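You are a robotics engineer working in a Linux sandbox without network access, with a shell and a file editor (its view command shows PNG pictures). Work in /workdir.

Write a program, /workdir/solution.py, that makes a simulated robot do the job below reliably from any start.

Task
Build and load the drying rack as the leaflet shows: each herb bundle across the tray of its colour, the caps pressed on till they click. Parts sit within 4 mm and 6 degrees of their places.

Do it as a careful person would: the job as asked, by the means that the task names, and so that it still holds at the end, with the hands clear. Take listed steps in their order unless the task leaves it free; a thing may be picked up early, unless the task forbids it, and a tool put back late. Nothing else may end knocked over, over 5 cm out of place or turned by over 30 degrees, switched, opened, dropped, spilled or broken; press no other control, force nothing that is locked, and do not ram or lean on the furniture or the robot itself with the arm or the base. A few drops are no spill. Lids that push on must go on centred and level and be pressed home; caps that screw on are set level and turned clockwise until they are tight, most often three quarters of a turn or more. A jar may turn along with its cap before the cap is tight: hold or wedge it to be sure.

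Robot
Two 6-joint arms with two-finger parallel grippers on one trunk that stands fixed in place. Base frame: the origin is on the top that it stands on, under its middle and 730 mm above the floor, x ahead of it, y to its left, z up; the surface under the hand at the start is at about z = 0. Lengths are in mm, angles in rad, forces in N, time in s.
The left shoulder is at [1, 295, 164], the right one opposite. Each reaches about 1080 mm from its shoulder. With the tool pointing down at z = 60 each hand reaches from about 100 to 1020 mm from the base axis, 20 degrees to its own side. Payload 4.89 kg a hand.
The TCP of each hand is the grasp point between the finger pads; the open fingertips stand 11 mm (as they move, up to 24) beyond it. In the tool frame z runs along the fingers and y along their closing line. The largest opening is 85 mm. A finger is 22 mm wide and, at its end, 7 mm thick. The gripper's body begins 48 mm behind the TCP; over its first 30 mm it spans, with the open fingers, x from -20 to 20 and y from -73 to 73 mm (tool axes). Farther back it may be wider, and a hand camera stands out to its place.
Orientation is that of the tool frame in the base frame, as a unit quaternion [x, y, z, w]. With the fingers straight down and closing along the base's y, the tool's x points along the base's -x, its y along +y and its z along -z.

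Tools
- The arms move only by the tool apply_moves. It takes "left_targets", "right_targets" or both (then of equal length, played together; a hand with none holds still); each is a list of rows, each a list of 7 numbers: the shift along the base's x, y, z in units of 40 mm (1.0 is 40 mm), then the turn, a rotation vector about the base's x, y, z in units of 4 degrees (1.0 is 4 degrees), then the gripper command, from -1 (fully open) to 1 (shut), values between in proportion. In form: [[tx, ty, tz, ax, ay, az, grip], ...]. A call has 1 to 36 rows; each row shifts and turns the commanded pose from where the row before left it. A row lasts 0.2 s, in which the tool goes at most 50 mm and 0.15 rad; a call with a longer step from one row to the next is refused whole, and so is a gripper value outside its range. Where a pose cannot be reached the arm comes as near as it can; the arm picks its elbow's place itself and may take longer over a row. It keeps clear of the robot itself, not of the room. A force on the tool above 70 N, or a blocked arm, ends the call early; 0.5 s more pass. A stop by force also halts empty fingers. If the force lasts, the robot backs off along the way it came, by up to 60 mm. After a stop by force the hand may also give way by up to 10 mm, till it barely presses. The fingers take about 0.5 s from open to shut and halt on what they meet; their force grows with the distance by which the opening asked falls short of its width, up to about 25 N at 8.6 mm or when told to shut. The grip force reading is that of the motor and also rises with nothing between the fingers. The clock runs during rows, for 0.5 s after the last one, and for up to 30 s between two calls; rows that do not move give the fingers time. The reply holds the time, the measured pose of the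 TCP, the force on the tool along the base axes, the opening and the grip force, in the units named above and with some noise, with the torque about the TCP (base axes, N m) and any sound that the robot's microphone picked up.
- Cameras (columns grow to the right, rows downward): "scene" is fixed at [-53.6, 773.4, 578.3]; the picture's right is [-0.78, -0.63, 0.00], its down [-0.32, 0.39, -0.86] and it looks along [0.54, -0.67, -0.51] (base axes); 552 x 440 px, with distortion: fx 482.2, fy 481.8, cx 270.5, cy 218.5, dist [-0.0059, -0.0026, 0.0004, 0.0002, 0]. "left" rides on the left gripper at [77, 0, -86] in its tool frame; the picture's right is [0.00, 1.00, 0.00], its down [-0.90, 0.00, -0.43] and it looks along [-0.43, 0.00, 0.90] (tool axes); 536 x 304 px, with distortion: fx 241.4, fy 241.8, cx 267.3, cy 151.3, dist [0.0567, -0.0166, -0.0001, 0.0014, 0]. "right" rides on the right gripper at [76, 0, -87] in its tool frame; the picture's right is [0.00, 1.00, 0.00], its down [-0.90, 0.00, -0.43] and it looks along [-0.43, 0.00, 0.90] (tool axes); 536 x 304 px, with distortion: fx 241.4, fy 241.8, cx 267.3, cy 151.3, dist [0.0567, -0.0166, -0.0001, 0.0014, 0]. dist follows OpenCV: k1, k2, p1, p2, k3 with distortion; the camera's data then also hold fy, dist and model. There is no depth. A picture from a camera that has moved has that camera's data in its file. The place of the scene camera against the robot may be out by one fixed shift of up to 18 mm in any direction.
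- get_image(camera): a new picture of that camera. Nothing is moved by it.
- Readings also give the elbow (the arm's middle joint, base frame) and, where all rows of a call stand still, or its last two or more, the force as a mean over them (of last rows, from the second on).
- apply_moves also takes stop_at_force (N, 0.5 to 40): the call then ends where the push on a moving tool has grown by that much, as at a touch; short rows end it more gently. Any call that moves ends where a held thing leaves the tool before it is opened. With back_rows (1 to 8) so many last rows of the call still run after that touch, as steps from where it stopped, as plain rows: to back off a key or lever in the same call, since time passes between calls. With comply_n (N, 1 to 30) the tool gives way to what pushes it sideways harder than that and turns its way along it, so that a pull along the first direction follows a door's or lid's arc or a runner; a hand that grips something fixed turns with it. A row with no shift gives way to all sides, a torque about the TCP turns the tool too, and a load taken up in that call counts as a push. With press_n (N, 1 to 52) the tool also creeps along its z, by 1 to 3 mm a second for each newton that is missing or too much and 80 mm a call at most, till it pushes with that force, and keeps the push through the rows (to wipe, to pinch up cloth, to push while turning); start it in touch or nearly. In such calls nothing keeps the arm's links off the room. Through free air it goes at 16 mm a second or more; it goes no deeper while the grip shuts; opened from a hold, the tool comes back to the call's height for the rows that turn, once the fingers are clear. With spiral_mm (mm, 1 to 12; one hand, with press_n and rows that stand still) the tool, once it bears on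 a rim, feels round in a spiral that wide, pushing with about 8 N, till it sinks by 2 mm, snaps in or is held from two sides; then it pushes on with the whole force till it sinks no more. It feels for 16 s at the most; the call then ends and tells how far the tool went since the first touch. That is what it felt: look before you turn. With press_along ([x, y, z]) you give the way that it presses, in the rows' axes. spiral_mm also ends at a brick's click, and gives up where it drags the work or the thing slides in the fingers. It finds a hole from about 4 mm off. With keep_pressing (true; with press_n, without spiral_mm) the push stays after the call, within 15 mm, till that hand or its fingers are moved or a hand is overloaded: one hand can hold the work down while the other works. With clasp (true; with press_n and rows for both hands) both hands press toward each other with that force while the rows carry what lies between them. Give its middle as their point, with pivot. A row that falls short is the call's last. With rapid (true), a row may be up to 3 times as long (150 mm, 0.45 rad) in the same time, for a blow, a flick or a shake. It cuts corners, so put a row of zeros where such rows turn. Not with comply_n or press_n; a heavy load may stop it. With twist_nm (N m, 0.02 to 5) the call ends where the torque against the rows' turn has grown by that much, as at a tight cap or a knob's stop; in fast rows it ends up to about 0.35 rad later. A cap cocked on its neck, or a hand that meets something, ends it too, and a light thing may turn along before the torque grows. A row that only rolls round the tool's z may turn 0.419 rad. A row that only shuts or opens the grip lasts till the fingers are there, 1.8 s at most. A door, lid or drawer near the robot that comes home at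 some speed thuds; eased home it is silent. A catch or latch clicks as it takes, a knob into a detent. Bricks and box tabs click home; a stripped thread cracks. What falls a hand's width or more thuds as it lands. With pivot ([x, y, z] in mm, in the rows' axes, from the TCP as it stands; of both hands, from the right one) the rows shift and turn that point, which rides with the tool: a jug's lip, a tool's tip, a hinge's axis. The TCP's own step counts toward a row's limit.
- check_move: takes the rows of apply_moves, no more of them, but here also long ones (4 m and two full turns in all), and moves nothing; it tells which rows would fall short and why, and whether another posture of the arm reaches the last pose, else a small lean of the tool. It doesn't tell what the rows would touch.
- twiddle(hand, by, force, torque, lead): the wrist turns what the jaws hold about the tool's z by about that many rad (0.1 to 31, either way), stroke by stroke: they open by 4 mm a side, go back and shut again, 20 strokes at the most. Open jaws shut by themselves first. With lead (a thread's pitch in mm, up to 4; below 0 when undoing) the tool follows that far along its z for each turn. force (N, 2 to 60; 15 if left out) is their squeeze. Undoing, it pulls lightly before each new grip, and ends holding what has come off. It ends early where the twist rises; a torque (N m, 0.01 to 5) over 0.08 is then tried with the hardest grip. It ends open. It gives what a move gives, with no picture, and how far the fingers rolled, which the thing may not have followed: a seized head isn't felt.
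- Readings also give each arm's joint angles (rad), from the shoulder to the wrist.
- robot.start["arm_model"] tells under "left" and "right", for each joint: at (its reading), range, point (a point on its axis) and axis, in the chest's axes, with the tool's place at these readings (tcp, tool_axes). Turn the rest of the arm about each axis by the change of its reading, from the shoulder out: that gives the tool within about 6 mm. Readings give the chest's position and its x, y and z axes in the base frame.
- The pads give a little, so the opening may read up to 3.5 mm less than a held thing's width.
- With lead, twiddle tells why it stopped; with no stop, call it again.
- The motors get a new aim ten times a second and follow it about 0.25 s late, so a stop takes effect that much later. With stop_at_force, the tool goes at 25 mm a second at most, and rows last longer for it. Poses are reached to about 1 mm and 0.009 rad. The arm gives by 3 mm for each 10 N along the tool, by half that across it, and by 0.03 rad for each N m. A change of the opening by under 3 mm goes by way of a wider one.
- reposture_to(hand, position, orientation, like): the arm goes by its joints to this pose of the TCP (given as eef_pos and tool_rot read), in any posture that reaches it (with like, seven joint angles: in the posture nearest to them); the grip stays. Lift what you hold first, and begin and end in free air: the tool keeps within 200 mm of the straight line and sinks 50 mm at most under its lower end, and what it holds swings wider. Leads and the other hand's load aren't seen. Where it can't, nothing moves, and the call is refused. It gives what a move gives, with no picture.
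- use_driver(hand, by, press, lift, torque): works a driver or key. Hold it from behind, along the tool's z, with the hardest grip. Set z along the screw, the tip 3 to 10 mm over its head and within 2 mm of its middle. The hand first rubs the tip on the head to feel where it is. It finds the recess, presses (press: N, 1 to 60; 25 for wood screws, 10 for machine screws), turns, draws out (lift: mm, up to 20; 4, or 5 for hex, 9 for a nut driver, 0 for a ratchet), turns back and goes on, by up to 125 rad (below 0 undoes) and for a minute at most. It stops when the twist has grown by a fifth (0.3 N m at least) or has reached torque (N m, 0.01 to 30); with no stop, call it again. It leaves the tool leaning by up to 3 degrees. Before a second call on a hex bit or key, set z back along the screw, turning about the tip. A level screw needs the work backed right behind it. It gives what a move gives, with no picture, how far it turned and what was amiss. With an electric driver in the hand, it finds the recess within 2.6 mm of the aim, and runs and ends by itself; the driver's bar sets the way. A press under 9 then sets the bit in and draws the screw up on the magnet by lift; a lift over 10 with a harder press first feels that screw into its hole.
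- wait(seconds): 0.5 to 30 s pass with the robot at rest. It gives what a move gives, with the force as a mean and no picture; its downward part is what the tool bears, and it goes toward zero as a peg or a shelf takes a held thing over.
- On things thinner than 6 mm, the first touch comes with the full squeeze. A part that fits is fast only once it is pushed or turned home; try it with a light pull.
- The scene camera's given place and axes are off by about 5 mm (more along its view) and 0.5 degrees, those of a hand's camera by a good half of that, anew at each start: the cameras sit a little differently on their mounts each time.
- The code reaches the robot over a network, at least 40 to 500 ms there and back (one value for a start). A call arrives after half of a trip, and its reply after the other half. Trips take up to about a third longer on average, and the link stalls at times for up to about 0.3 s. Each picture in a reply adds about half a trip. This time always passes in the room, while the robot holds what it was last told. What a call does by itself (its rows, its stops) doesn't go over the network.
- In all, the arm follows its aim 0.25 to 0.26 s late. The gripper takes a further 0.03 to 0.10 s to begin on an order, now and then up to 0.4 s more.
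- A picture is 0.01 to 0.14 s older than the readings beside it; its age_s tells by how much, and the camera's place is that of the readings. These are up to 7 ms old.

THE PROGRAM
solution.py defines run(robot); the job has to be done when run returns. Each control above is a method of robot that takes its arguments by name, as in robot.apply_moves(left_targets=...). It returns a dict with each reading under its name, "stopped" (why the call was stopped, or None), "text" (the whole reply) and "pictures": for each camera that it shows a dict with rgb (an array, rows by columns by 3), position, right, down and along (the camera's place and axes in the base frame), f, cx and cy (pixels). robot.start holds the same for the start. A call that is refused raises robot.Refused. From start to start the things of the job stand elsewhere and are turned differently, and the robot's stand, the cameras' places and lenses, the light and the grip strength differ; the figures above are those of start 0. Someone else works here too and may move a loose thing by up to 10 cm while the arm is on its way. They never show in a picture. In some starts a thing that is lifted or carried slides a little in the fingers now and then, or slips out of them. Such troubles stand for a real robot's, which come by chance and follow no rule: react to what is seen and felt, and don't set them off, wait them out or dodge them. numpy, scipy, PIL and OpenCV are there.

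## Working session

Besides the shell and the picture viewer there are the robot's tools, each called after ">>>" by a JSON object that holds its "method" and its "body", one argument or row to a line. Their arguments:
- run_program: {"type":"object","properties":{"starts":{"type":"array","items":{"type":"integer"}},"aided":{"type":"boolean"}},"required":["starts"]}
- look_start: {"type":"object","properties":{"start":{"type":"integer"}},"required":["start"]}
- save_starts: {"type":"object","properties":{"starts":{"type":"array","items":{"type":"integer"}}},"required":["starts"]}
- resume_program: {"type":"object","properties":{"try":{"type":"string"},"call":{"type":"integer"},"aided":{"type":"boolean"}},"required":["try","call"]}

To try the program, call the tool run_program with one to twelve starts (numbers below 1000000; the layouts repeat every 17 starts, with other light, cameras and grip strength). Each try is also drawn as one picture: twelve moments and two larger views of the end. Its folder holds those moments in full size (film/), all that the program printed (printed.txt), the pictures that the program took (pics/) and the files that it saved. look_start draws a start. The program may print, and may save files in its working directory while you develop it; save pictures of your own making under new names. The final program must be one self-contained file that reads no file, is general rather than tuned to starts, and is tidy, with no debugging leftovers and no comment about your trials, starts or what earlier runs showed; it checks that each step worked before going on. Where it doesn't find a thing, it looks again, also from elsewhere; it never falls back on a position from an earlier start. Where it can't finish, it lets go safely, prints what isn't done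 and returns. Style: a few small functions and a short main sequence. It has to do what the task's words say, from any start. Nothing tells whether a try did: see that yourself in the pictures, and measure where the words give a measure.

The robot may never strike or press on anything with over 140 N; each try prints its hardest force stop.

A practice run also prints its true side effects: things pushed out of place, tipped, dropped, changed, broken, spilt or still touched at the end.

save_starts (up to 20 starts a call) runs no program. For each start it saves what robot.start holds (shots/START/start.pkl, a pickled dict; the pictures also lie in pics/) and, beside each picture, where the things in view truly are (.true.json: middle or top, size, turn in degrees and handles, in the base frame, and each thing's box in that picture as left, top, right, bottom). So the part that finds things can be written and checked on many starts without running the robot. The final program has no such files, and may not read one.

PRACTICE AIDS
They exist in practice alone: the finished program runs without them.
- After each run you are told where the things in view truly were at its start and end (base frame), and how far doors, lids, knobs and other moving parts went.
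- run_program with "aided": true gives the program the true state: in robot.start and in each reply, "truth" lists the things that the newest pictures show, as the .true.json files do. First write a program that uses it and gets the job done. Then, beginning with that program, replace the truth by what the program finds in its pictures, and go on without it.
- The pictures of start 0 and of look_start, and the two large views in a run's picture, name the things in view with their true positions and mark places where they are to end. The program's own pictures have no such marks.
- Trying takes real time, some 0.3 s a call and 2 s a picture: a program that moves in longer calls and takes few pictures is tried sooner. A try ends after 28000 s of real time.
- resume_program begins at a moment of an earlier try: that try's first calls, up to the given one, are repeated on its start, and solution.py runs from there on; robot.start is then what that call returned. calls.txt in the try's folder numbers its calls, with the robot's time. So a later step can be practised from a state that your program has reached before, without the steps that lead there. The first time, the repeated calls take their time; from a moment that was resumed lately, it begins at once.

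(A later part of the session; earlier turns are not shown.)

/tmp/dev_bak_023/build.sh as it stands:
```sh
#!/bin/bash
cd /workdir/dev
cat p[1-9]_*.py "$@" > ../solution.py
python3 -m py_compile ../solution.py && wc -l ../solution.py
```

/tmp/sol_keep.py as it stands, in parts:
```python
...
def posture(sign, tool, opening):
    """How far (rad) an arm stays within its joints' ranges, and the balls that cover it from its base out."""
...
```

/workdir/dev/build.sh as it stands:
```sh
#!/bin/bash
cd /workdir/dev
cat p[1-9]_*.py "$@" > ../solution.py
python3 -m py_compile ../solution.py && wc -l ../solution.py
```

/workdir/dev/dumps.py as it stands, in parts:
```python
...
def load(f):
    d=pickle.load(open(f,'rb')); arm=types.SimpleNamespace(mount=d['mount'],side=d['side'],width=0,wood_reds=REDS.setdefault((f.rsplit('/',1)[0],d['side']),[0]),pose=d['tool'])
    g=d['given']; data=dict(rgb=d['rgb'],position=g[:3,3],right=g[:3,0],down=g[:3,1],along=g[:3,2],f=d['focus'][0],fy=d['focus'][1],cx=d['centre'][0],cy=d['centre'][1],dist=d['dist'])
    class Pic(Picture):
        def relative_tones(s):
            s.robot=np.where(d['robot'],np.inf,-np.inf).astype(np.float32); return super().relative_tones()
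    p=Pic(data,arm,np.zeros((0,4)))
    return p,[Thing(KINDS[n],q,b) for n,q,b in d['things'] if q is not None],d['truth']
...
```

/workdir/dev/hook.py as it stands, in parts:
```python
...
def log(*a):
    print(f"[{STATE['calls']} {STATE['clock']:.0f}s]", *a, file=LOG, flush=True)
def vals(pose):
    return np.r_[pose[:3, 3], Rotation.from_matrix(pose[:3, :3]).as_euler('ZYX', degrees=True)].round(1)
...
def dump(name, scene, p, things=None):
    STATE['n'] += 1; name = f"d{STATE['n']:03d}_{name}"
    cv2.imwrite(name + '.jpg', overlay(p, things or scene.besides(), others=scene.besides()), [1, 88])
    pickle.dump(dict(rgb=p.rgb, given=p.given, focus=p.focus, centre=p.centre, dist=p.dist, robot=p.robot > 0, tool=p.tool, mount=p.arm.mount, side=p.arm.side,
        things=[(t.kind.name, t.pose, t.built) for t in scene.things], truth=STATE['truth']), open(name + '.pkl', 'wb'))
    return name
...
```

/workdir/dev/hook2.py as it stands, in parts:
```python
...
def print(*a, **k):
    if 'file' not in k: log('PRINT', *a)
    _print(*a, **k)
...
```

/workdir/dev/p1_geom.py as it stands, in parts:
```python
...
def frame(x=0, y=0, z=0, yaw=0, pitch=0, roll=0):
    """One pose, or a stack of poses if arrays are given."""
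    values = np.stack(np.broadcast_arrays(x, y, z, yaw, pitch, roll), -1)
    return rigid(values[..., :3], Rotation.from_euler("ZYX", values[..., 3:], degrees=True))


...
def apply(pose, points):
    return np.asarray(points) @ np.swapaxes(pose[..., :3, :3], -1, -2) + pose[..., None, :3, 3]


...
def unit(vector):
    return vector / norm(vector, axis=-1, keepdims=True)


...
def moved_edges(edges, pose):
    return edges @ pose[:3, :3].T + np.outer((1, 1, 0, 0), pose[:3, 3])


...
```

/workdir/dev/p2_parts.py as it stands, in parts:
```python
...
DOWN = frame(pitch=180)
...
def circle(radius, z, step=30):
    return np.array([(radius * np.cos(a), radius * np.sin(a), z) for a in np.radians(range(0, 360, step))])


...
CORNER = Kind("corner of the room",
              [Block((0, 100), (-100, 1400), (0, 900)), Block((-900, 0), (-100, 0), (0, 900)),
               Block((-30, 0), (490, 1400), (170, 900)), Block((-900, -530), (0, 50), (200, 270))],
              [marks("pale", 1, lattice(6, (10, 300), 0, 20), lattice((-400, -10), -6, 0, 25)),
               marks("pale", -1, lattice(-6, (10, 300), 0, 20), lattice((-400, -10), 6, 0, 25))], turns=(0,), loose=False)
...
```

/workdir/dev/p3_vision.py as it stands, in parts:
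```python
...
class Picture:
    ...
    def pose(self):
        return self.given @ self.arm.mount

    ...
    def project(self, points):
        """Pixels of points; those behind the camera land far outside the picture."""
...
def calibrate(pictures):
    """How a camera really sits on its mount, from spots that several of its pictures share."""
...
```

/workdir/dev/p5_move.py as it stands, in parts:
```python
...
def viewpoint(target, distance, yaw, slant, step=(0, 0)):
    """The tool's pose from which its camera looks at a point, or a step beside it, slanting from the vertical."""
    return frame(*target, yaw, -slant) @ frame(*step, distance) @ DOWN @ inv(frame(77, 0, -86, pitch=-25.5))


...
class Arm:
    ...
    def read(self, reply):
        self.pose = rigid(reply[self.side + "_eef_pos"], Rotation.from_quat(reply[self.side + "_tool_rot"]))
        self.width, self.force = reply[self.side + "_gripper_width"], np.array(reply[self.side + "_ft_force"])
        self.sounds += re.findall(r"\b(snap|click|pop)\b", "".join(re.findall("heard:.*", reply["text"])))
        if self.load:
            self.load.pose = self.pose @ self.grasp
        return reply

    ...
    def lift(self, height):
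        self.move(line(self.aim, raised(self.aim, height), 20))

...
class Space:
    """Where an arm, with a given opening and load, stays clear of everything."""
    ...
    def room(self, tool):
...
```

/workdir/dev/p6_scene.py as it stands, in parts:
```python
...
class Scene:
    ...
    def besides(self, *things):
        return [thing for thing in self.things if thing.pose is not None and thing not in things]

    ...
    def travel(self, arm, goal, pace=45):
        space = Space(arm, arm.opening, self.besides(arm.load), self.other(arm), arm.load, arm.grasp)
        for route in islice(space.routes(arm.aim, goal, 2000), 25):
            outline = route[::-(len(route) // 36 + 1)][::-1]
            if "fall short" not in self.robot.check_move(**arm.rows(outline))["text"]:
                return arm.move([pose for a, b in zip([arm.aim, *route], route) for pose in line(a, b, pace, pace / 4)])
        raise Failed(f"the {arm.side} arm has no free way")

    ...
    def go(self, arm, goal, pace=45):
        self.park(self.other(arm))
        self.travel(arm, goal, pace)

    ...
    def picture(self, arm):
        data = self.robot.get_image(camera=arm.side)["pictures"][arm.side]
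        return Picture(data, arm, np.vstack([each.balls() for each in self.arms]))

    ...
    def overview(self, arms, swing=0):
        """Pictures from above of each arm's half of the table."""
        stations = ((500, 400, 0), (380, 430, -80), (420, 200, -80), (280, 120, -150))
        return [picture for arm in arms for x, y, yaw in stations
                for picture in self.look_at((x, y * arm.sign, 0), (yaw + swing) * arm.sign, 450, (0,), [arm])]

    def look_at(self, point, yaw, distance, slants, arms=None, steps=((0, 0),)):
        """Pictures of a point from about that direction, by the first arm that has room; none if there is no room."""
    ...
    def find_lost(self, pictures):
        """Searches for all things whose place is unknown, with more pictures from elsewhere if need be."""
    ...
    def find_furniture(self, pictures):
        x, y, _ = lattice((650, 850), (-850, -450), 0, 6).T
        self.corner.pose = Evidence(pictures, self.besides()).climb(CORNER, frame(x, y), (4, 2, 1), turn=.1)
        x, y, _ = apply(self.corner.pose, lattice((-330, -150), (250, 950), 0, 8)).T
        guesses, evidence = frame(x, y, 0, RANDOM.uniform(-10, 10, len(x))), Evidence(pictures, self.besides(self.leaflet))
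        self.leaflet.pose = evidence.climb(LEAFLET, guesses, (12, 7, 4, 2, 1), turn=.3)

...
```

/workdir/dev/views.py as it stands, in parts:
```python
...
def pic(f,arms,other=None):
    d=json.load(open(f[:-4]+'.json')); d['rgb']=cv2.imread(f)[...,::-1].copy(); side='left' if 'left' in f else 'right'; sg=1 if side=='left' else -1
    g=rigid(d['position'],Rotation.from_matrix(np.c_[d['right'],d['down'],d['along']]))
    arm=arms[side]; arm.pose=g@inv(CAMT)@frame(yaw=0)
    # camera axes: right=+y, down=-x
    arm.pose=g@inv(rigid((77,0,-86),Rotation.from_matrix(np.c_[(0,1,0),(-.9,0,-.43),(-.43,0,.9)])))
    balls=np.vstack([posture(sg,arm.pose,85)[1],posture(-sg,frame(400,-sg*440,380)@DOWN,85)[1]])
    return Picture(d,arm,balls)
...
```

View /workdir/runs/025_start103/film/07_815s.png

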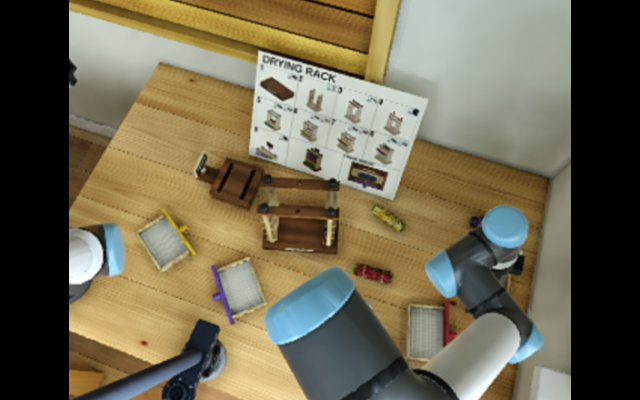

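```bash
cd /workdir/dev; cat > t_sill.py <<'E'
exec(open('/workdir/dev/views.py').read())
import json
run=sys.argv[1]
p0,things,_=load(sorted(glob.glob(run+'/d0*.pkl'))[3])
corner=[t for t in things if t.kind is CORNER][0]
arms={s:types.SimpleNamespace(mount=np.eye(4),side=s,sign=g,width=85,wood_reds=[0]) for s,g in(('left',1),('right',-1))}
out=[]
for f in sorted(glob.glob(run+'/pics/*right.png')):
    d=json.load(open(f[:-4]+'.json'))
    v=np.array([130,-660,240])-d['position']; x,y,z=v@d['right'],v@d['down'],v@d['along']
    if z>0 and abs(x/z)<1.0 and -.6<y/z<.4: out.append((f,d['position']))
print(len(out)); [print(o) for o in out[:20]]
ims=[]
for f,_ in out[:6]:
    p=pic(f,arms); im=cv2.resize(p.rgb[...,::-1],None,fx=1.5,fy=1.5)
    for a,b,_,_ in moved_edges(CORNER.blocks[3].edges,corner.pose):
        pts=np.linspace(a,b,60); pts=pts[(pts-p.pose[:3,3])@p.pose[:3,2]>30]
        for q in p.project(pts): cv2.circle(im,tuple(map(int,np.clip(q*1.5,-999,2000))),1,(0,0,255),-1)
    ims.append(im)
while len(ims)<6: ims.append(ims[0]*0)
cv2.imwrite('/tmp/s.png',np.vstack([np.hstack(ims[i:i+2]) for i in (0,2,4)]))
E
python3 t_sill.py ../runs/025_start103
```

```text
0Traceback (most recent call last):
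  File "/workdir/dev/t_sill.py", line 20, in <module>
    while len(ims)<6: ims.append(ims[0]*0)
                                 ~~~^^^
IndexError: list index out of range
```

View /tmp/s.png

```text
The path /tmp/s.png does not exist. Please provide a valid path.
```

```bash
cd /workdir/dev; cat > t_sill.py <<'E'
exec(open('/workdir/dev/views.py').read())
import json
arms={s:types.SimpleNamespace(mount=np.eye(4),side=s,sign=g,width=85,wood_reds=[0]) for s,g in(('left',1),('right',-1))}
out=[]
for f in sorted(glob.glob('/workdir/runs/0[12]*/pics/*.json')):
    if 'scene' in f: continue
    d=json.load(open(f))
    if 'position' not in d: continue
    v=np.array([170,-660,240])-d['position']; x,y,z=v@d['right'],v@d['down'],v@d['along']
    if z>0 and abs(x/z)<1.0 and -.6<y/z<.5: out.append((round(z),f,np.round(d['position']),round(x/z,2),round(y/z,2)))
print(len(out)); [print(*o) for o in sorted(out,key=lambda o:o[0])[:40]]
E
python3 t_sill.py
```

```text
6
790 /workdir/runs/023_start45/pics/549_left.json [327. 106. 111.] -0.06 0.07
790 /workdir/runs/023_start45/pics/573_left.json [330. 107. 114.] -0.04 0.08
790 /workdir/runs/023_start45/pics/674_left.json [331. 107. 113.] -0.04 0.08
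791 /workdir/runs/023_start45/pics/599_left.json [330. 107. 113.] -0.03 0.08
791 /workdir/runs/023_start45/pics/648_left.json [330. 107. 113.] -0.04 0.08
792 /workdir/runs/023_start45/pics/624_left.json [332. 108. 113.] -0.03 0.08
```

View /workdir/start0/pics/000_scene.png

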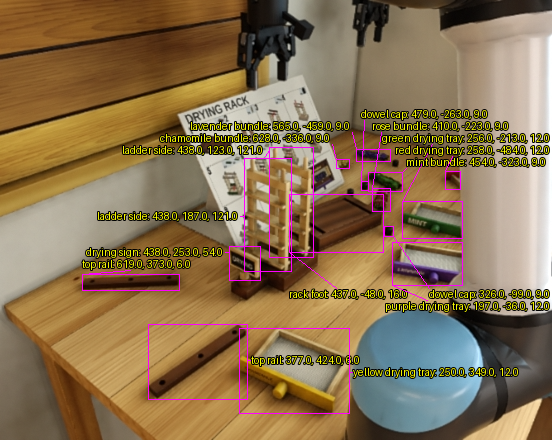

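```bash
cd /workdir/dev; cat exp_overview.py; cat > exp_sill.py <<'E'

def build(scene):
    for arm in scene.arms: arm.lift(380 - arm.pose[2, 3])
    taken = {arm: scene.overview([arm]) for arm in scene.arms}
    for arm in scene.arms: arm.mount = calibrate(taken[arm])
    scene.find_furniture(sum(taken.values(), []))
    scene.find_lost(sum(taken.values(), []))
    c = scene.corner.pose
    log('corner', vals(c))
    for point, yaw, dist, slant in [((-560, 20, 240), -110, 380, 60), ((-560, 20, 240), -140, 380, 60), ((-560, 20, 240), -160, 380, 35), ((-560, 20, 240), -120, 300, 20),
                                    ((-560, 20, 240), -120, 400, 75), ((-500, 20, 400), -120, 450, 85), ((-10, 550, 250), 0, 450, 70), ((-10, 550, 250), 40, 450, 60)]:
        try:
            for p in scene.look_at(apply(c, [point])[0], yaw, dist, (slant, slant - 10), [scene.arms[0]]): log(dump('sill', scene, p, [scene.leaflet]))
        except Failed as e: log(e)
E
./build.sh hook.py hook2.py exp_sill.py
```

```text
def _run(robot):
    scene = Scene(robot)
    for arm in scene.arms:
        arm.lift(380 - arm.pose[2, 3])
    scene.overview(scene.arms)
    log('find green tray 8 (overview only)')
1858 ../solution.py
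```

>>> {"method": "run_program", "body": {
  "starts": [103,104,105],
  "aided": true
}}

```text
start 103: the program ran to its end; ended at 102 s after 55 calls; force stops 0; side effects: none; picture: runs/026_start103/film.png
truly, at the start (base frame, mm): rack foot middle [374.0, -103.0, 16.0], turned -74.0 degrees; ladder side middle [438.0, 137.0, 121.0], turned -90.0 degrees; top rail middle [398.0, 321.0, 6.0], turned 82.0 degrees; ladder side middle [438.0, 73.0, 121.0], turned -90.0 degrees; top rail middle [544.0, 297.0, 6.0], turned 162.0 degrees; green drying tray middle [213.0, -250.0, 12.0], turned -90.0 degrees; mint bundle middle [445.0, -451.0, 9.0], turned -103.0 degrees; yellow drying tray middle [234.0, 214.0, 12.0], turned 57.0 degrees; chamomile bundle middle [481.0, -308.0, 9.0], turned -108.0 degrees; red drying tray middle [232.0, -484.0, 12.0], turned 14.0 degrees; rose bundle middle [325.0, -311.0, 9.0], turned 94.0 degrees; purple drying tray middle [173.0, -4.0, 12.0], turned -138.0 degrees; lavender bundle middle [560.0, -557.0, 9.0], turned -64.0 degrees; drying sign middle [438.0, 203.0, 54.0], turned 0.0 degrees; dowel cap middle [529.0, -465.0, 9.0], turned 122.0 degrees; dowel cap middle [362.0, -463.0, 9.0], turned -136.0 degrees
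truly, at the end (base frame, mm): rack foot middle [374.0, -103.0, 16.0], turned -74.0 degrees; ladder side middle [438.0, 137.0, 121.0], turned -90.0 degrees; top rail middle [398.0, 321.0, 6.0], turned 82.0 degrees; ladder side middle [438.0, 73.0, 121.0], turned -90.0 degrees; top rail middle [544.0, 297.0, 6.0], turned 162.0 degrees; green drying tray middle [213.0, -250.0, 12.0], turned -90.0 degrees; mint bundle middle [445.0, -451.0, 9.0], turned -103.0 degrees; yellow drying tray middle [234.0, 214.0, 12.0], turned 57.0 degrees; chamomile bundle middle [481.0, -308.0, 9.0], turned -108.0 degrees; red drying tray middle [232.0, -484.0, 12.0], turned 14.0 degrees; rose bundle middle [325.0, -311.0, 9.0], turned 94.0 degrees; purple drying tray middle [173.0, -4.0, 12.0], turned -138.0 degrees; lavender bundle middle [560.0, -557.0, 9.0], turned -64.0 degrees; drying sign middle [438.0, 203.0, 54.0], turned 0.0 degrees; dowel cap middle [529.0, -465.0, 9.0], turned 122.0 degrees; dowel cap middle [362.0, -463.0, 9.0], turned -136.0 degrees
The rack is built and loaded.

start 104: the program ran to its end; ended at 94 s after 55 calls; force stops 0; side effects: none; picture: runs/026_start104/film.png
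truly, at the start (base frame, mm): rack foot middle [384.0, 33.0, 16.0], turned -95.0 degrees; ladder side middle [438.0, 237.0, 121.0], turned -90.0 degrees; top rail middle [390.0, 415.0, 6.0], turned -93.0 degrees; ladder side middle [438.0, 173.0, 121.0], turned -90.0 degrees; top rail middle [516.0, 467.0, 6.0], turned 89.0 degrees; green drying tray middle [214.0, -150.0, 12.0], turned -95.0 degrees; mint bundle middle [449.0, -484.0, 9.0], turned 170.0 degrees; yellow drying tray middle [238.0, 270.0, 12.0], turned 48.0 degrees; chamomile bundle middle [471.0, -173.0, 9.0], turned -97.0 degrees; red drying tray middle [226.0, -377.0, 12.0], turned 85.0 degrees; rose bundle middle [410.0, -386.0, 9.0], turned -100.0 degrees; purple drying tray middle [172.0, 44.0, 12.0], turned 115.0 degrees; lavender bundle middle [398.0, -205.0, 9.0], turned -70.0 degrees; drying sign middle [438.0, 303.0, 54.0], turned 0.0 degrees; dowel cap middle [681.0, -262.0, 9.0], turned -32.0 degrees; dowel cap middle [526.0, -183.0, 9.0], turned -54.0 degrees
truly, at the end (base frame, mm): rack foot middle [384.0, 33.0, 16.0], turned -95.0 degrees; ladder side middle [438.0, 237.0, 121.0], turned -90.0 degrees; top rail middle [390.0, 415.0, 6.0], turned -93.0 degrees; ladder side middle [438.0, 173.0, 121.0], turned -90.0 degrees; top rail middle [516.0, 467.0, 6.0], turned 89.0 degrees; green drying tray middle [214.0, -150.0, 12.0], turned -95.0 degrees; mint bundle middle [449.0, -484.0, 9.0], turned 170.0 degrees; yellow drying tray middle [238.0, 270.0, 12.0], turned 48.0 degrees; chamomile bundle middle [471.0, -173.0, 9.0], turned -97.0 degrees; red drying tray middle [226.0, -377.0, 12.0], turned 85.0 degrees; rose bundle middle [410.0, -386.0, 9.0], turned -100.0 degrees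; purple drying tray middle [172.0, 44.0, 12.0], turned 115.0 degrees; lavender bundle middle [398.0, -205.0, 9.0], turned -70.0 degrees; drying sign middle [438.0, 303.0, 54.0], turned 0.0 degrees; dowel cap middle [681.0, -262.0, 9.0], turned -32.0 degrees; dowel cap middle [526.0, -183.0, 9.0], turned -54.0 degrees
The rack is built and loaded.

start 105: the program ran to its end; ended at 93 s after 55 calls; force stops 0; side effects: none; picture: runs/026_start105/film.png
truly, at the start (base frame, mm): rack foot middle [305.0, 4.0, 16.0], turned 1.0 degrees; ladder side middle [438.0, 237.0, 121.0], turned -90.0 degrees; top rail middle [523.0, 410.0, 6.0], turned -87.0 degrees; ladder side middle [438.0, 173.0, 121.0], turned -90.0 degrees; top rail middle [418.0, 484.0, 6.0], turned -75.0 degrees; green drying tray middle [236.0, -190.0, 12.0], turned -102.0 degrees; mint bundle middle [629.0, -312.0, 9.0], turned -40.0 degrees; yellow drying tray middle [280.0, 414.0, 12.0], turned -90.0 degrees; chamomile bundle middle [478.0, -264.0, 9.0], turned 25.0 degrees; red drying tray middle [256.0, -404.0, 12.0], turned 69.0 degrees; rose bundle middle [470.0, 23.0, 9.0], turned -103.0 degrees; purple drying tray middle [108.0, 167.0, 12.0], turned -105.0 degrees; lavender bundle middle [443.0, -416.0, 9.0], turned 103.0 degrees; drying sign middle [438.0, 303.0, 54.0], turned 0.0 degrees; dowel cap middle [502.0, -85.0, 9.0], turned -156.0 degrees; dowel cap middle [581.0, -389.0, 9.0], turned -115.0 degrees
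truly, at the end (base frame, mm): rack foot middle [305.0, 4.0, 16.0], turned 1.0 degrees; ladder side middle [438.0, 237.0, 121.0], turned -90.0 degrees; top rail middle [523.0, 410.0, 6.0], turned -87.0 degrees; ladder side middle [438.0, 173.0, 121.0], turned -90.0 degrees; top rail middle [418.0, 484.0, 6.0], turned -75.0 degrees; green drying tray middle [236.0, -190.0, 12.0], turned -102.0 degrees; mint bundle middle [629.0, -312.0, 9.0], turned -40.0 degrees; yellow drying tray middle [280.0, 414.0, 12.0], turned -90.0 degrees; chamomile bundle middle [478.0, -264.0, 9.0], turned 25.0 degrees; red drying tray middle [256.0, -404.0, 12.0], turned 69.0 degrees; rose bundle middle [470.0, 23.0, 9.0], turned -103.0 degrees; purple drying tray middle [108.0, 167.0, 12.0], turned -105.0 degrees; lavender bundle middle [443.0, -416.0, 9.0], turned 103.0 degrees; drying sign middle [438.0, 303.0, 54.0], turned 0.0 degrees; dowel cap middle [502.0, -85.0, 9.0], turned -156.0 degrees; dowel cap middle [581.0, -389.0, 9.0], turned -115.0 degrees
The rack is built and loaded.
```

```bash
cd /workdir/runs; grep -h corner 026_*/log.txt; python3 - <<'E'
import cv2,glob,numpy as np
fs=sorted(glob.glob('026_start103/d*sill.jpg')); print(fs)
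ims=[cv2.resize(cv2.imread(f),None,fx=.75,fy=.75) for f in fs]
if len(ims)%2: ims.append(ims[0]*0)
cv2.imwrite('/tmp/s.png',np.vstack([np.hstack(ims[i:i+2]) for i in range(0,len(ims),2)]))
E
```

```text
[30 48s] corner [ 749.  -694.7    0.     0.2    0.     0. ]
[30 44s] corner [ 748.2 -598.9    0.    -0.1    0.     0. ]
[30 44s] corner [ 749.1 -597.4    0.    -0.     0.     0. ]
['026_start103/d001_sill.jpg', '026_start103/d002_sill.jpg', '026_start103/d003_sill.jpg', '026_start103/d004_sill.jpg', '026_start103/d005_sill.jpg', '026_start103/d006_sill.jpg', '026_start103/d007_sill.jpg']
```

View /tmp/s.png

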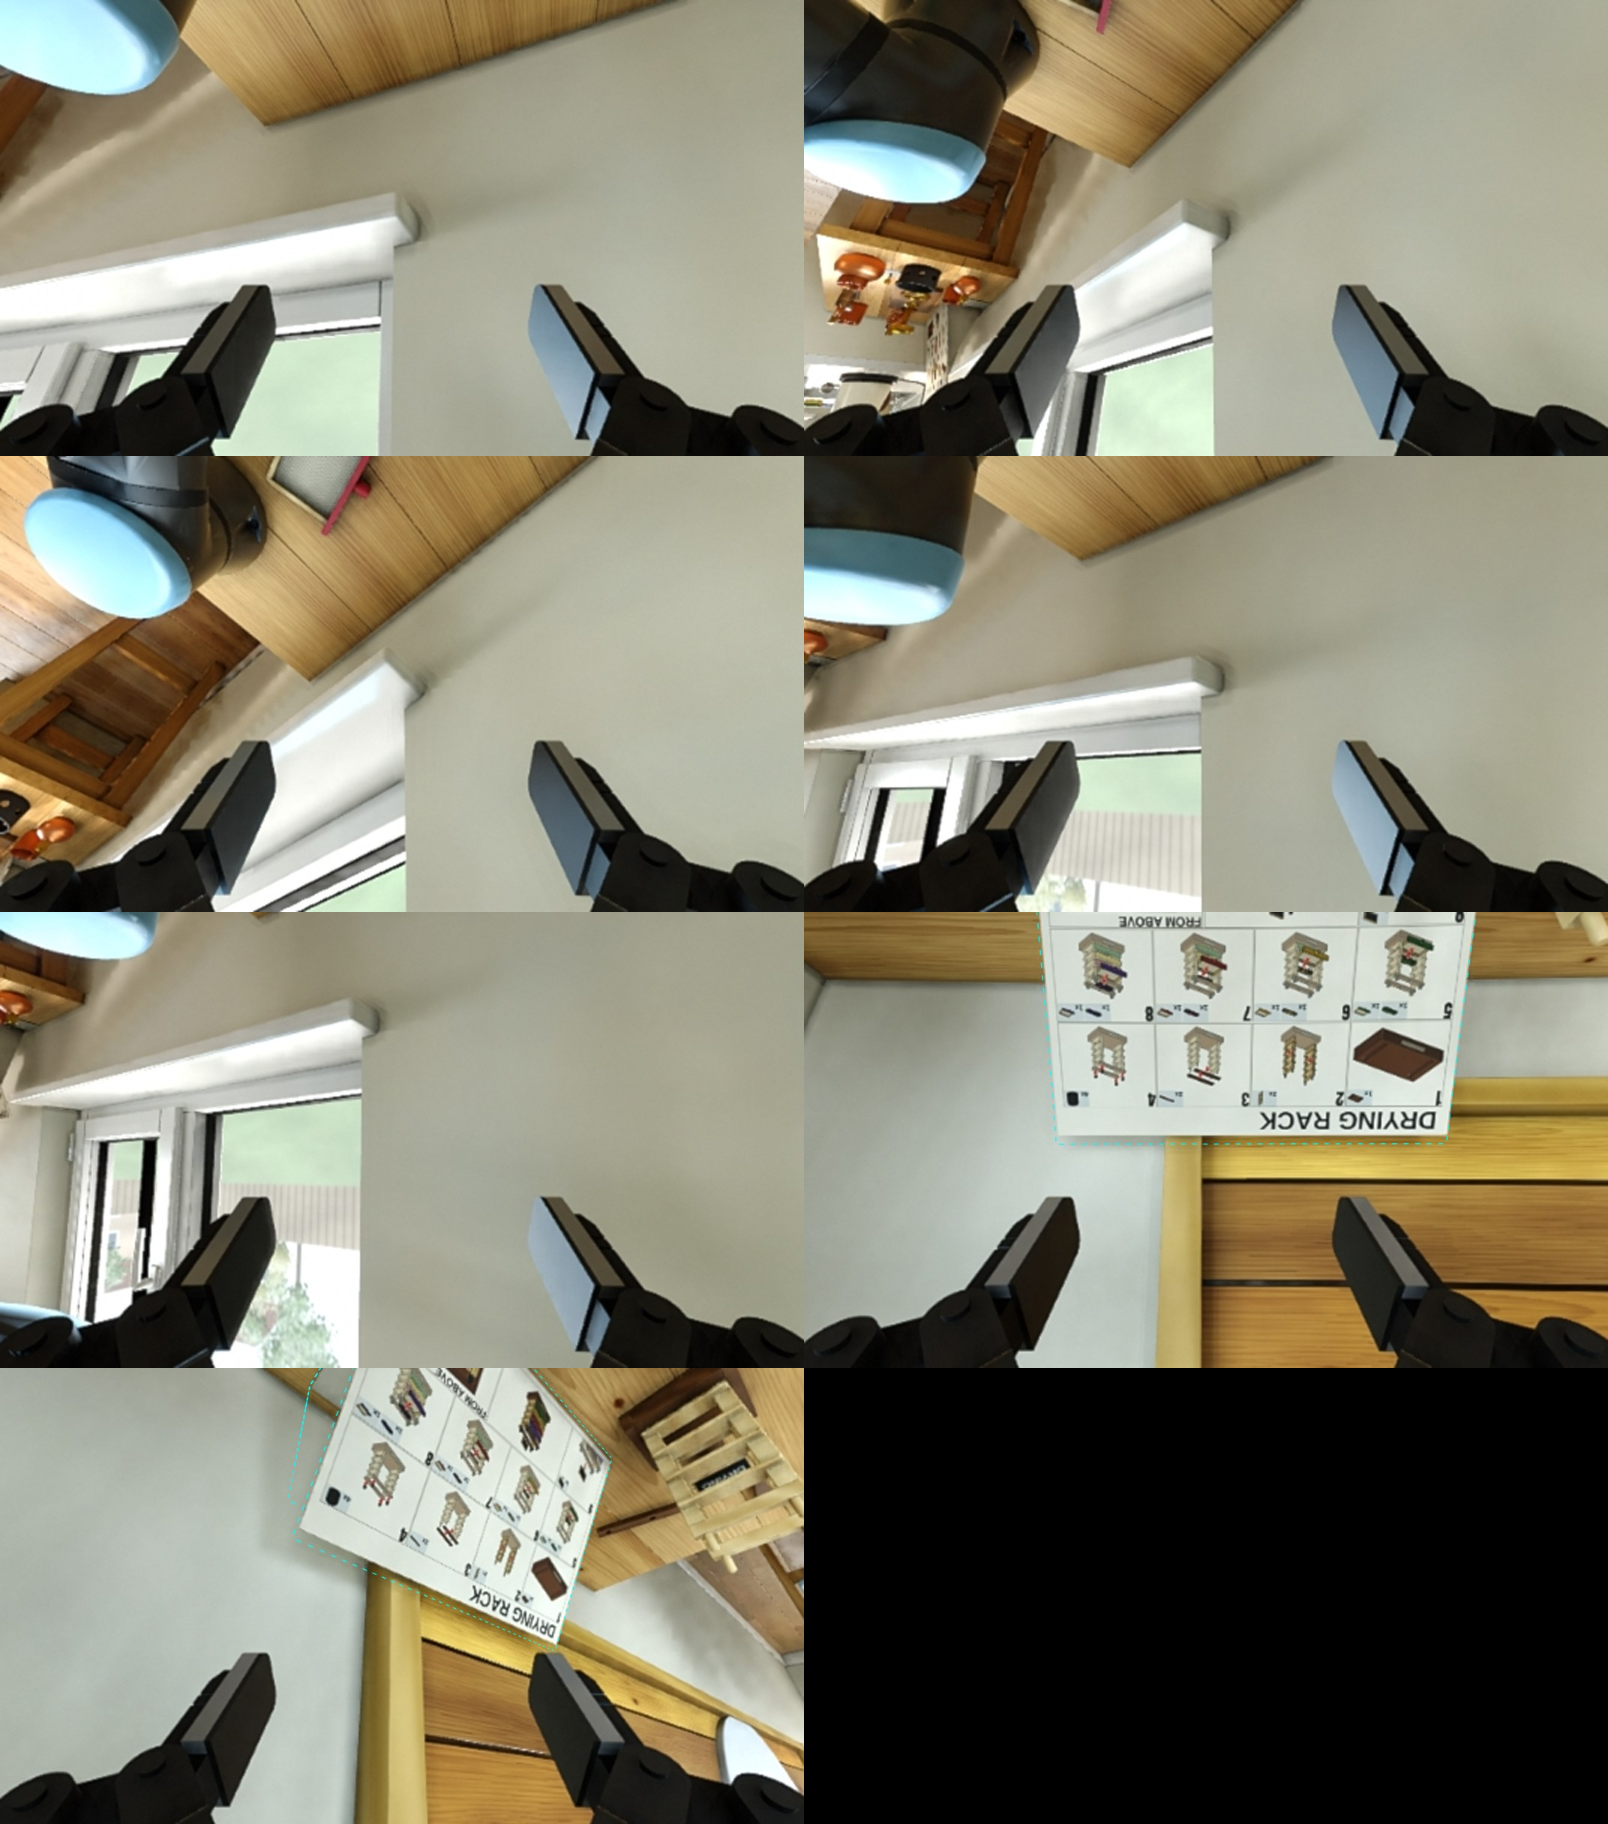

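```bash
cd /workdir/dev; cat > t_sill.py <<'E'
exec(open('/workdir/dev/dumps.py').read())
fs=sorted(glob.glob('/workdir/runs/026_start103/d*sill.pkl')); L=[load(f) for f in fs]; P=[l[0] for l in L]
corner=[t for t in L[0][1] if t.kind is CORNER][0].pose
def tri(obs):
    r=least_squares(lambda v:np.hstack([P[i].project(v[None])[0]-(np.array(u)+.5)/1.5+.5 for i,u in obs.items()]),(300,-600,200) if 0 in obs else (700,-100,300)); return apply(inv(corner),[r.x])[0],abs(r.fun).max()
print('outer bottom',tri({0:(394,193),1:(380,199),2:(386,193),3:(395,199),4:(354,85)}))
print('outer top',tri({0:(397,221),1:(383,222),2:(387,207),3:(397,225),4:(356,108)}))
print('wall top',tri({0:(419,241),1:(425,240),2:(424,236),3:(420,236),4:(380,120)}))
print('table corner',tri({0:(268,125),1:(327,166),2:(310,225),3:(278,104)}))
ims=[]
for k in (103,104,105):
  for f in sorted(glob.glob(f'/workdir/runs/026_start{k}/d*sill.pkl')):
    p,th,_=load(f); c=[t for t in th if t.kind is CORNER][0].pose
    if k==103 and f[-13:-9] not in ('d002','d007'): continue
    if k!=103 and len(ims)>={104:5,105:8}[k]: continue
    im=cv2.resize(p.rgb[...,::-1],None,fx=1.5,fy=1.5)
    for bl in CORNER.blocks[2:]:
      for a,b,_,_ in moved_edges(bl.edges,c):
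        pts=np.linspace(a,b,90); pts=pts[(pts-p.pose[:3,3])@p.pose[:3,2]>30]
        for q in p.project(pts): cv2.circle(im,tuple(map(int,np.clip(q*1.5,-999,2000))),1,(0,0,255),-1)
    ims.append(im)
if len(ims)%2: ims.append(ims[0]*0)
cv2.imwrite('/tmp/s.png',np.vstack([np.hstack(ims[i:i+2]) for i in range(0,len(ims),2)]))
E
python3 t_sill.py
```

```text
outer bottom (array([-552.3,   50.8,  221.1]), np.float64(3.2030504310587276))
outer top (array([-550.1,   49. ,  250. ]), np.float64(2.743832756465622))
wall top (array([-545.7,   -0.8,  251. ]), np.float64(1.2049187931226015))
table corner (array([-793.4,    2.6,    0.8]), np.float64(0.9053271969441994))
```

View /tmp/s.png

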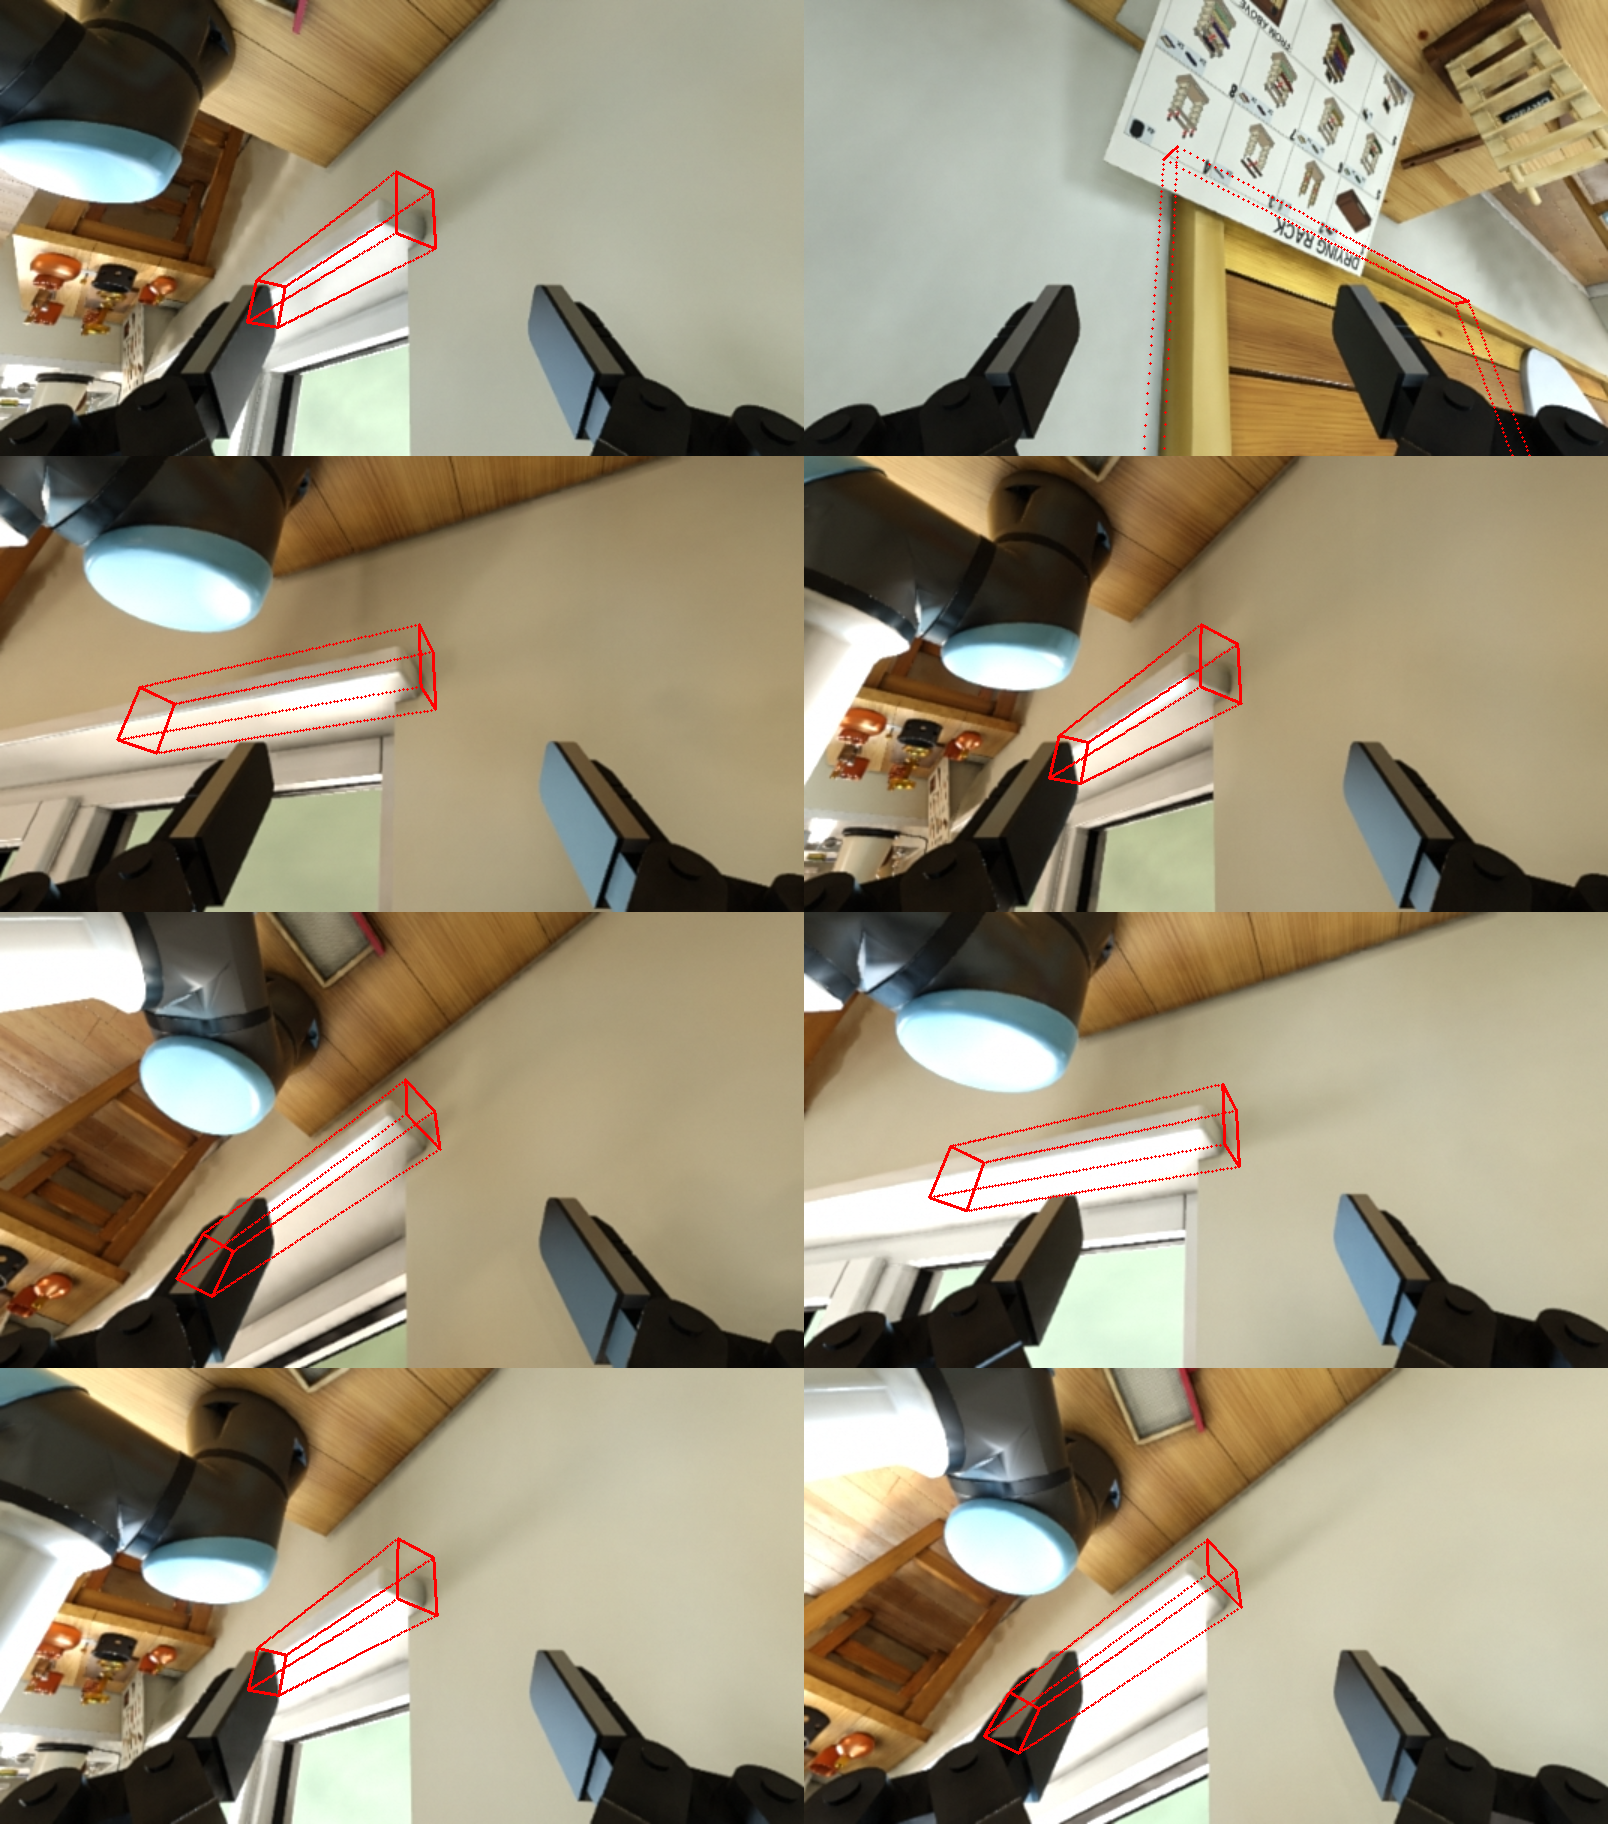

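```bash
cd /workdir/dev; cat > exp_arm.py <<'E'

def build(scene):
    for arm in scene.arms: arm.lift(380 - arm.pose[2, 3])
    taken = {arm: scene.overview([arm]) for arm in scene.arms}
    for arm in scene.arms: arm.mount = calibrate(taken[arm])
    scene.find_furniture(sum(taken.values(), []))
    scene.find_lost(sum(taken.values(), []))
    right, left = scene.arms
    n = 0
    for tool in (frame(420, -330, 150) @ DOWN, frame(300, -150, 200, 30) @ DOWN, frame(450, -420, 120, 0) @ DOWN):
        scene.go(right, tool)
        balls = right.balls()
        for index, views in ((27, ((-90, 85), (-120, 80), (-60, 70), (-90, 50))), (15, ((-90, 85), (-120, 80))), (5, ((-110, 60),))):
            for yaw, slant in views:
                for dist in (380, 450, 520):
                    pose = viewpoint(balls[index, :3], dist, yaw, slant)
                    if Space(left, 85, scene.besides(), right).room(pose) > 25:
                        try:
                            scene.travel(left, pose)
                        except Failed: continue
                        p = scene.picture(left); name = dump('arm', scene, p, [scene.leaflet])
                        pickle.dump(right.pose, open(name + '_other.pkl', 'wb')); break
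E
./build.sh hook.py hook2.py exp_arm.py
```

```text
1866 ../solution.py
```

>>> {"method": "run_program", "body": {
  "starts": [103],
  "aided": true
}}

```text
start 103: the program ran to its end; ended at 212 s after 92 calls; force stops 0; side effects: none; picture: runs/027_start103/film.png
truly, at the start (base frame, mm): rack foot middle [374.0, -103.0, 16.0], turned -74.0 degrees; ladder side middle [438.0, 137.0, 121.0], turned -90.0 degrees; top rail middle [398.0, 321.0, 6.0], turned 82.0 degrees; ladder side middle [438.0, 73.0, 121.0], turned -90.0 degrees; top rail middle [544.0, 297.0, 6.0], turned 162.0 degrees; green drying tray middle [213.0, -250.0, 12.0], turned -90.0 degrees; mint bundle middle [445.0, -451.0, 9.0], turned -103.0 degrees; yellow drying tray middle [234.0, 214.0, 12.0], turned 57.0 degrees; chamomile bundle middle [481.0, -308.0, 9.0], turned -108.0 degrees; red drying tray middle [232.0, -484.0, 12.0], turned 14.0 degrees; rose bundle middle [325.0, -311.0, 9.0], turned 94.0 degrees; purple drying tray middle [173.0, -4.0, 12.0], turned -138.0 degrees; lavender bundle middle [560.0, -557.0, 9.0], turned -64.0 degrees; drying sign middle [438.0, 203.0, 54.0], turned 0.0 degrees; dowel cap middle [529.0, -465.0, 9.0], turned 122.0 degrees; dowel cap middle [362.0, -463.0, 9.0], turned -136.0 degrees
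truly, at the end (base frame, mm): rack foot middle [374.0, -103.0, 16.0], turned -74.0 degrees; ladder side middle [438.0, 137.0, 121.0], turned -90.0 degrees; top rail middle [398.0, 321.0, 6.0], turned 82.0 degrees; ladder side middle [438.0, 73.0, 121.0], turned -90.0 degrees; top rail middle [544.0, 297.0, 6.0], turned 162.0 degrees; green drying tray middle [213.0, -250.0, 12.0], turned -90.0 degrees; mint bundle middle [445.0, -451.0, 9.0], turned -103.0 degrees; yellow drying tray middle [234.0, 214.0, 12.0], turned 57.0 degrees; chamomile bundle middle [481.0, -308.0, 9.0], turned -108.0 degrees; red drying tray middle [232.0, -484.0, 12.0], turned 14.0 degrees; rose bundle middle [325.0, -311.0, 9.0], turned 94.0 degrees; purple drying tray middle [173.0, -4.0, 12.0], turned -138.0 degrees; lavender bundle middle [560.0, -557.0, 9.0], turned -64.0 degrees; drying sign middle [438.0, 203.0, 54.0], turned 0.0 degrees; dowel cap middle [529.0, -465.0, 9.0], turned 122.0 degrees; dowel cap middle [362.0, -463.0, 9.0], turned -136.0 degrees
The rack is built and loaded.
```

```bash
cd /workdir/dev; cat > t_arm.py <<'E'
exec(open('/workdir/dev/dumps.py').read())
fs=sorted(glob.glob('/workdir/runs/027_start103/d*arm.pkl')); print(len(fs)); ims=[]
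pick=[int(a) for a in sys.argv[1:]] or range(len(fs))
for i in pick:
    f=fs[i]; p,th,_=load(f); balls=posture(-1,pickle.load(open(f[:-4]+'_other.pkl','rb')),85)[1]
    s=1.5 if len(pick)<9 else 1
    im=cv2.resize(p.rgb[...,::-1],None,fx=s,fy=s); m=np.zeros(im.shape[:2],np.uint8)
    sph=unit(np.random.default_rng(0).normal(size=(600,3)))
    for b in balls:
        pts=b[:3]+sph*b[3]; pts=pts[(pts-p.pose[:3,3])@p.pose[:3,2]>30]
        if len(pts)>3: cv2.fillConvexPoly(m,cv2.convexHull((p.project(pts)*s).round().astype(np.int32)),255)
    cv2.drawContours(im,cv2.findContours(m,cv2.RETR_LIST,cv2.CHAIN_APPROX_NONE)[0],-1,(0,0,255),1); cv2.putText(im,str(i),(5,25),0,.8,(0,255,0),2)
    ims.append(im)
n=2 if len(pick)<9 else 3
while len(ims)%n: ims.append(ims[0]*0)
cv2.imwrite('/tmp/s.png',np.vstack([np.hstack(ims[i:i+n]) for i in range(0,len(ims),n)]))
E
python3 t_arm.py
```

```text
14
```

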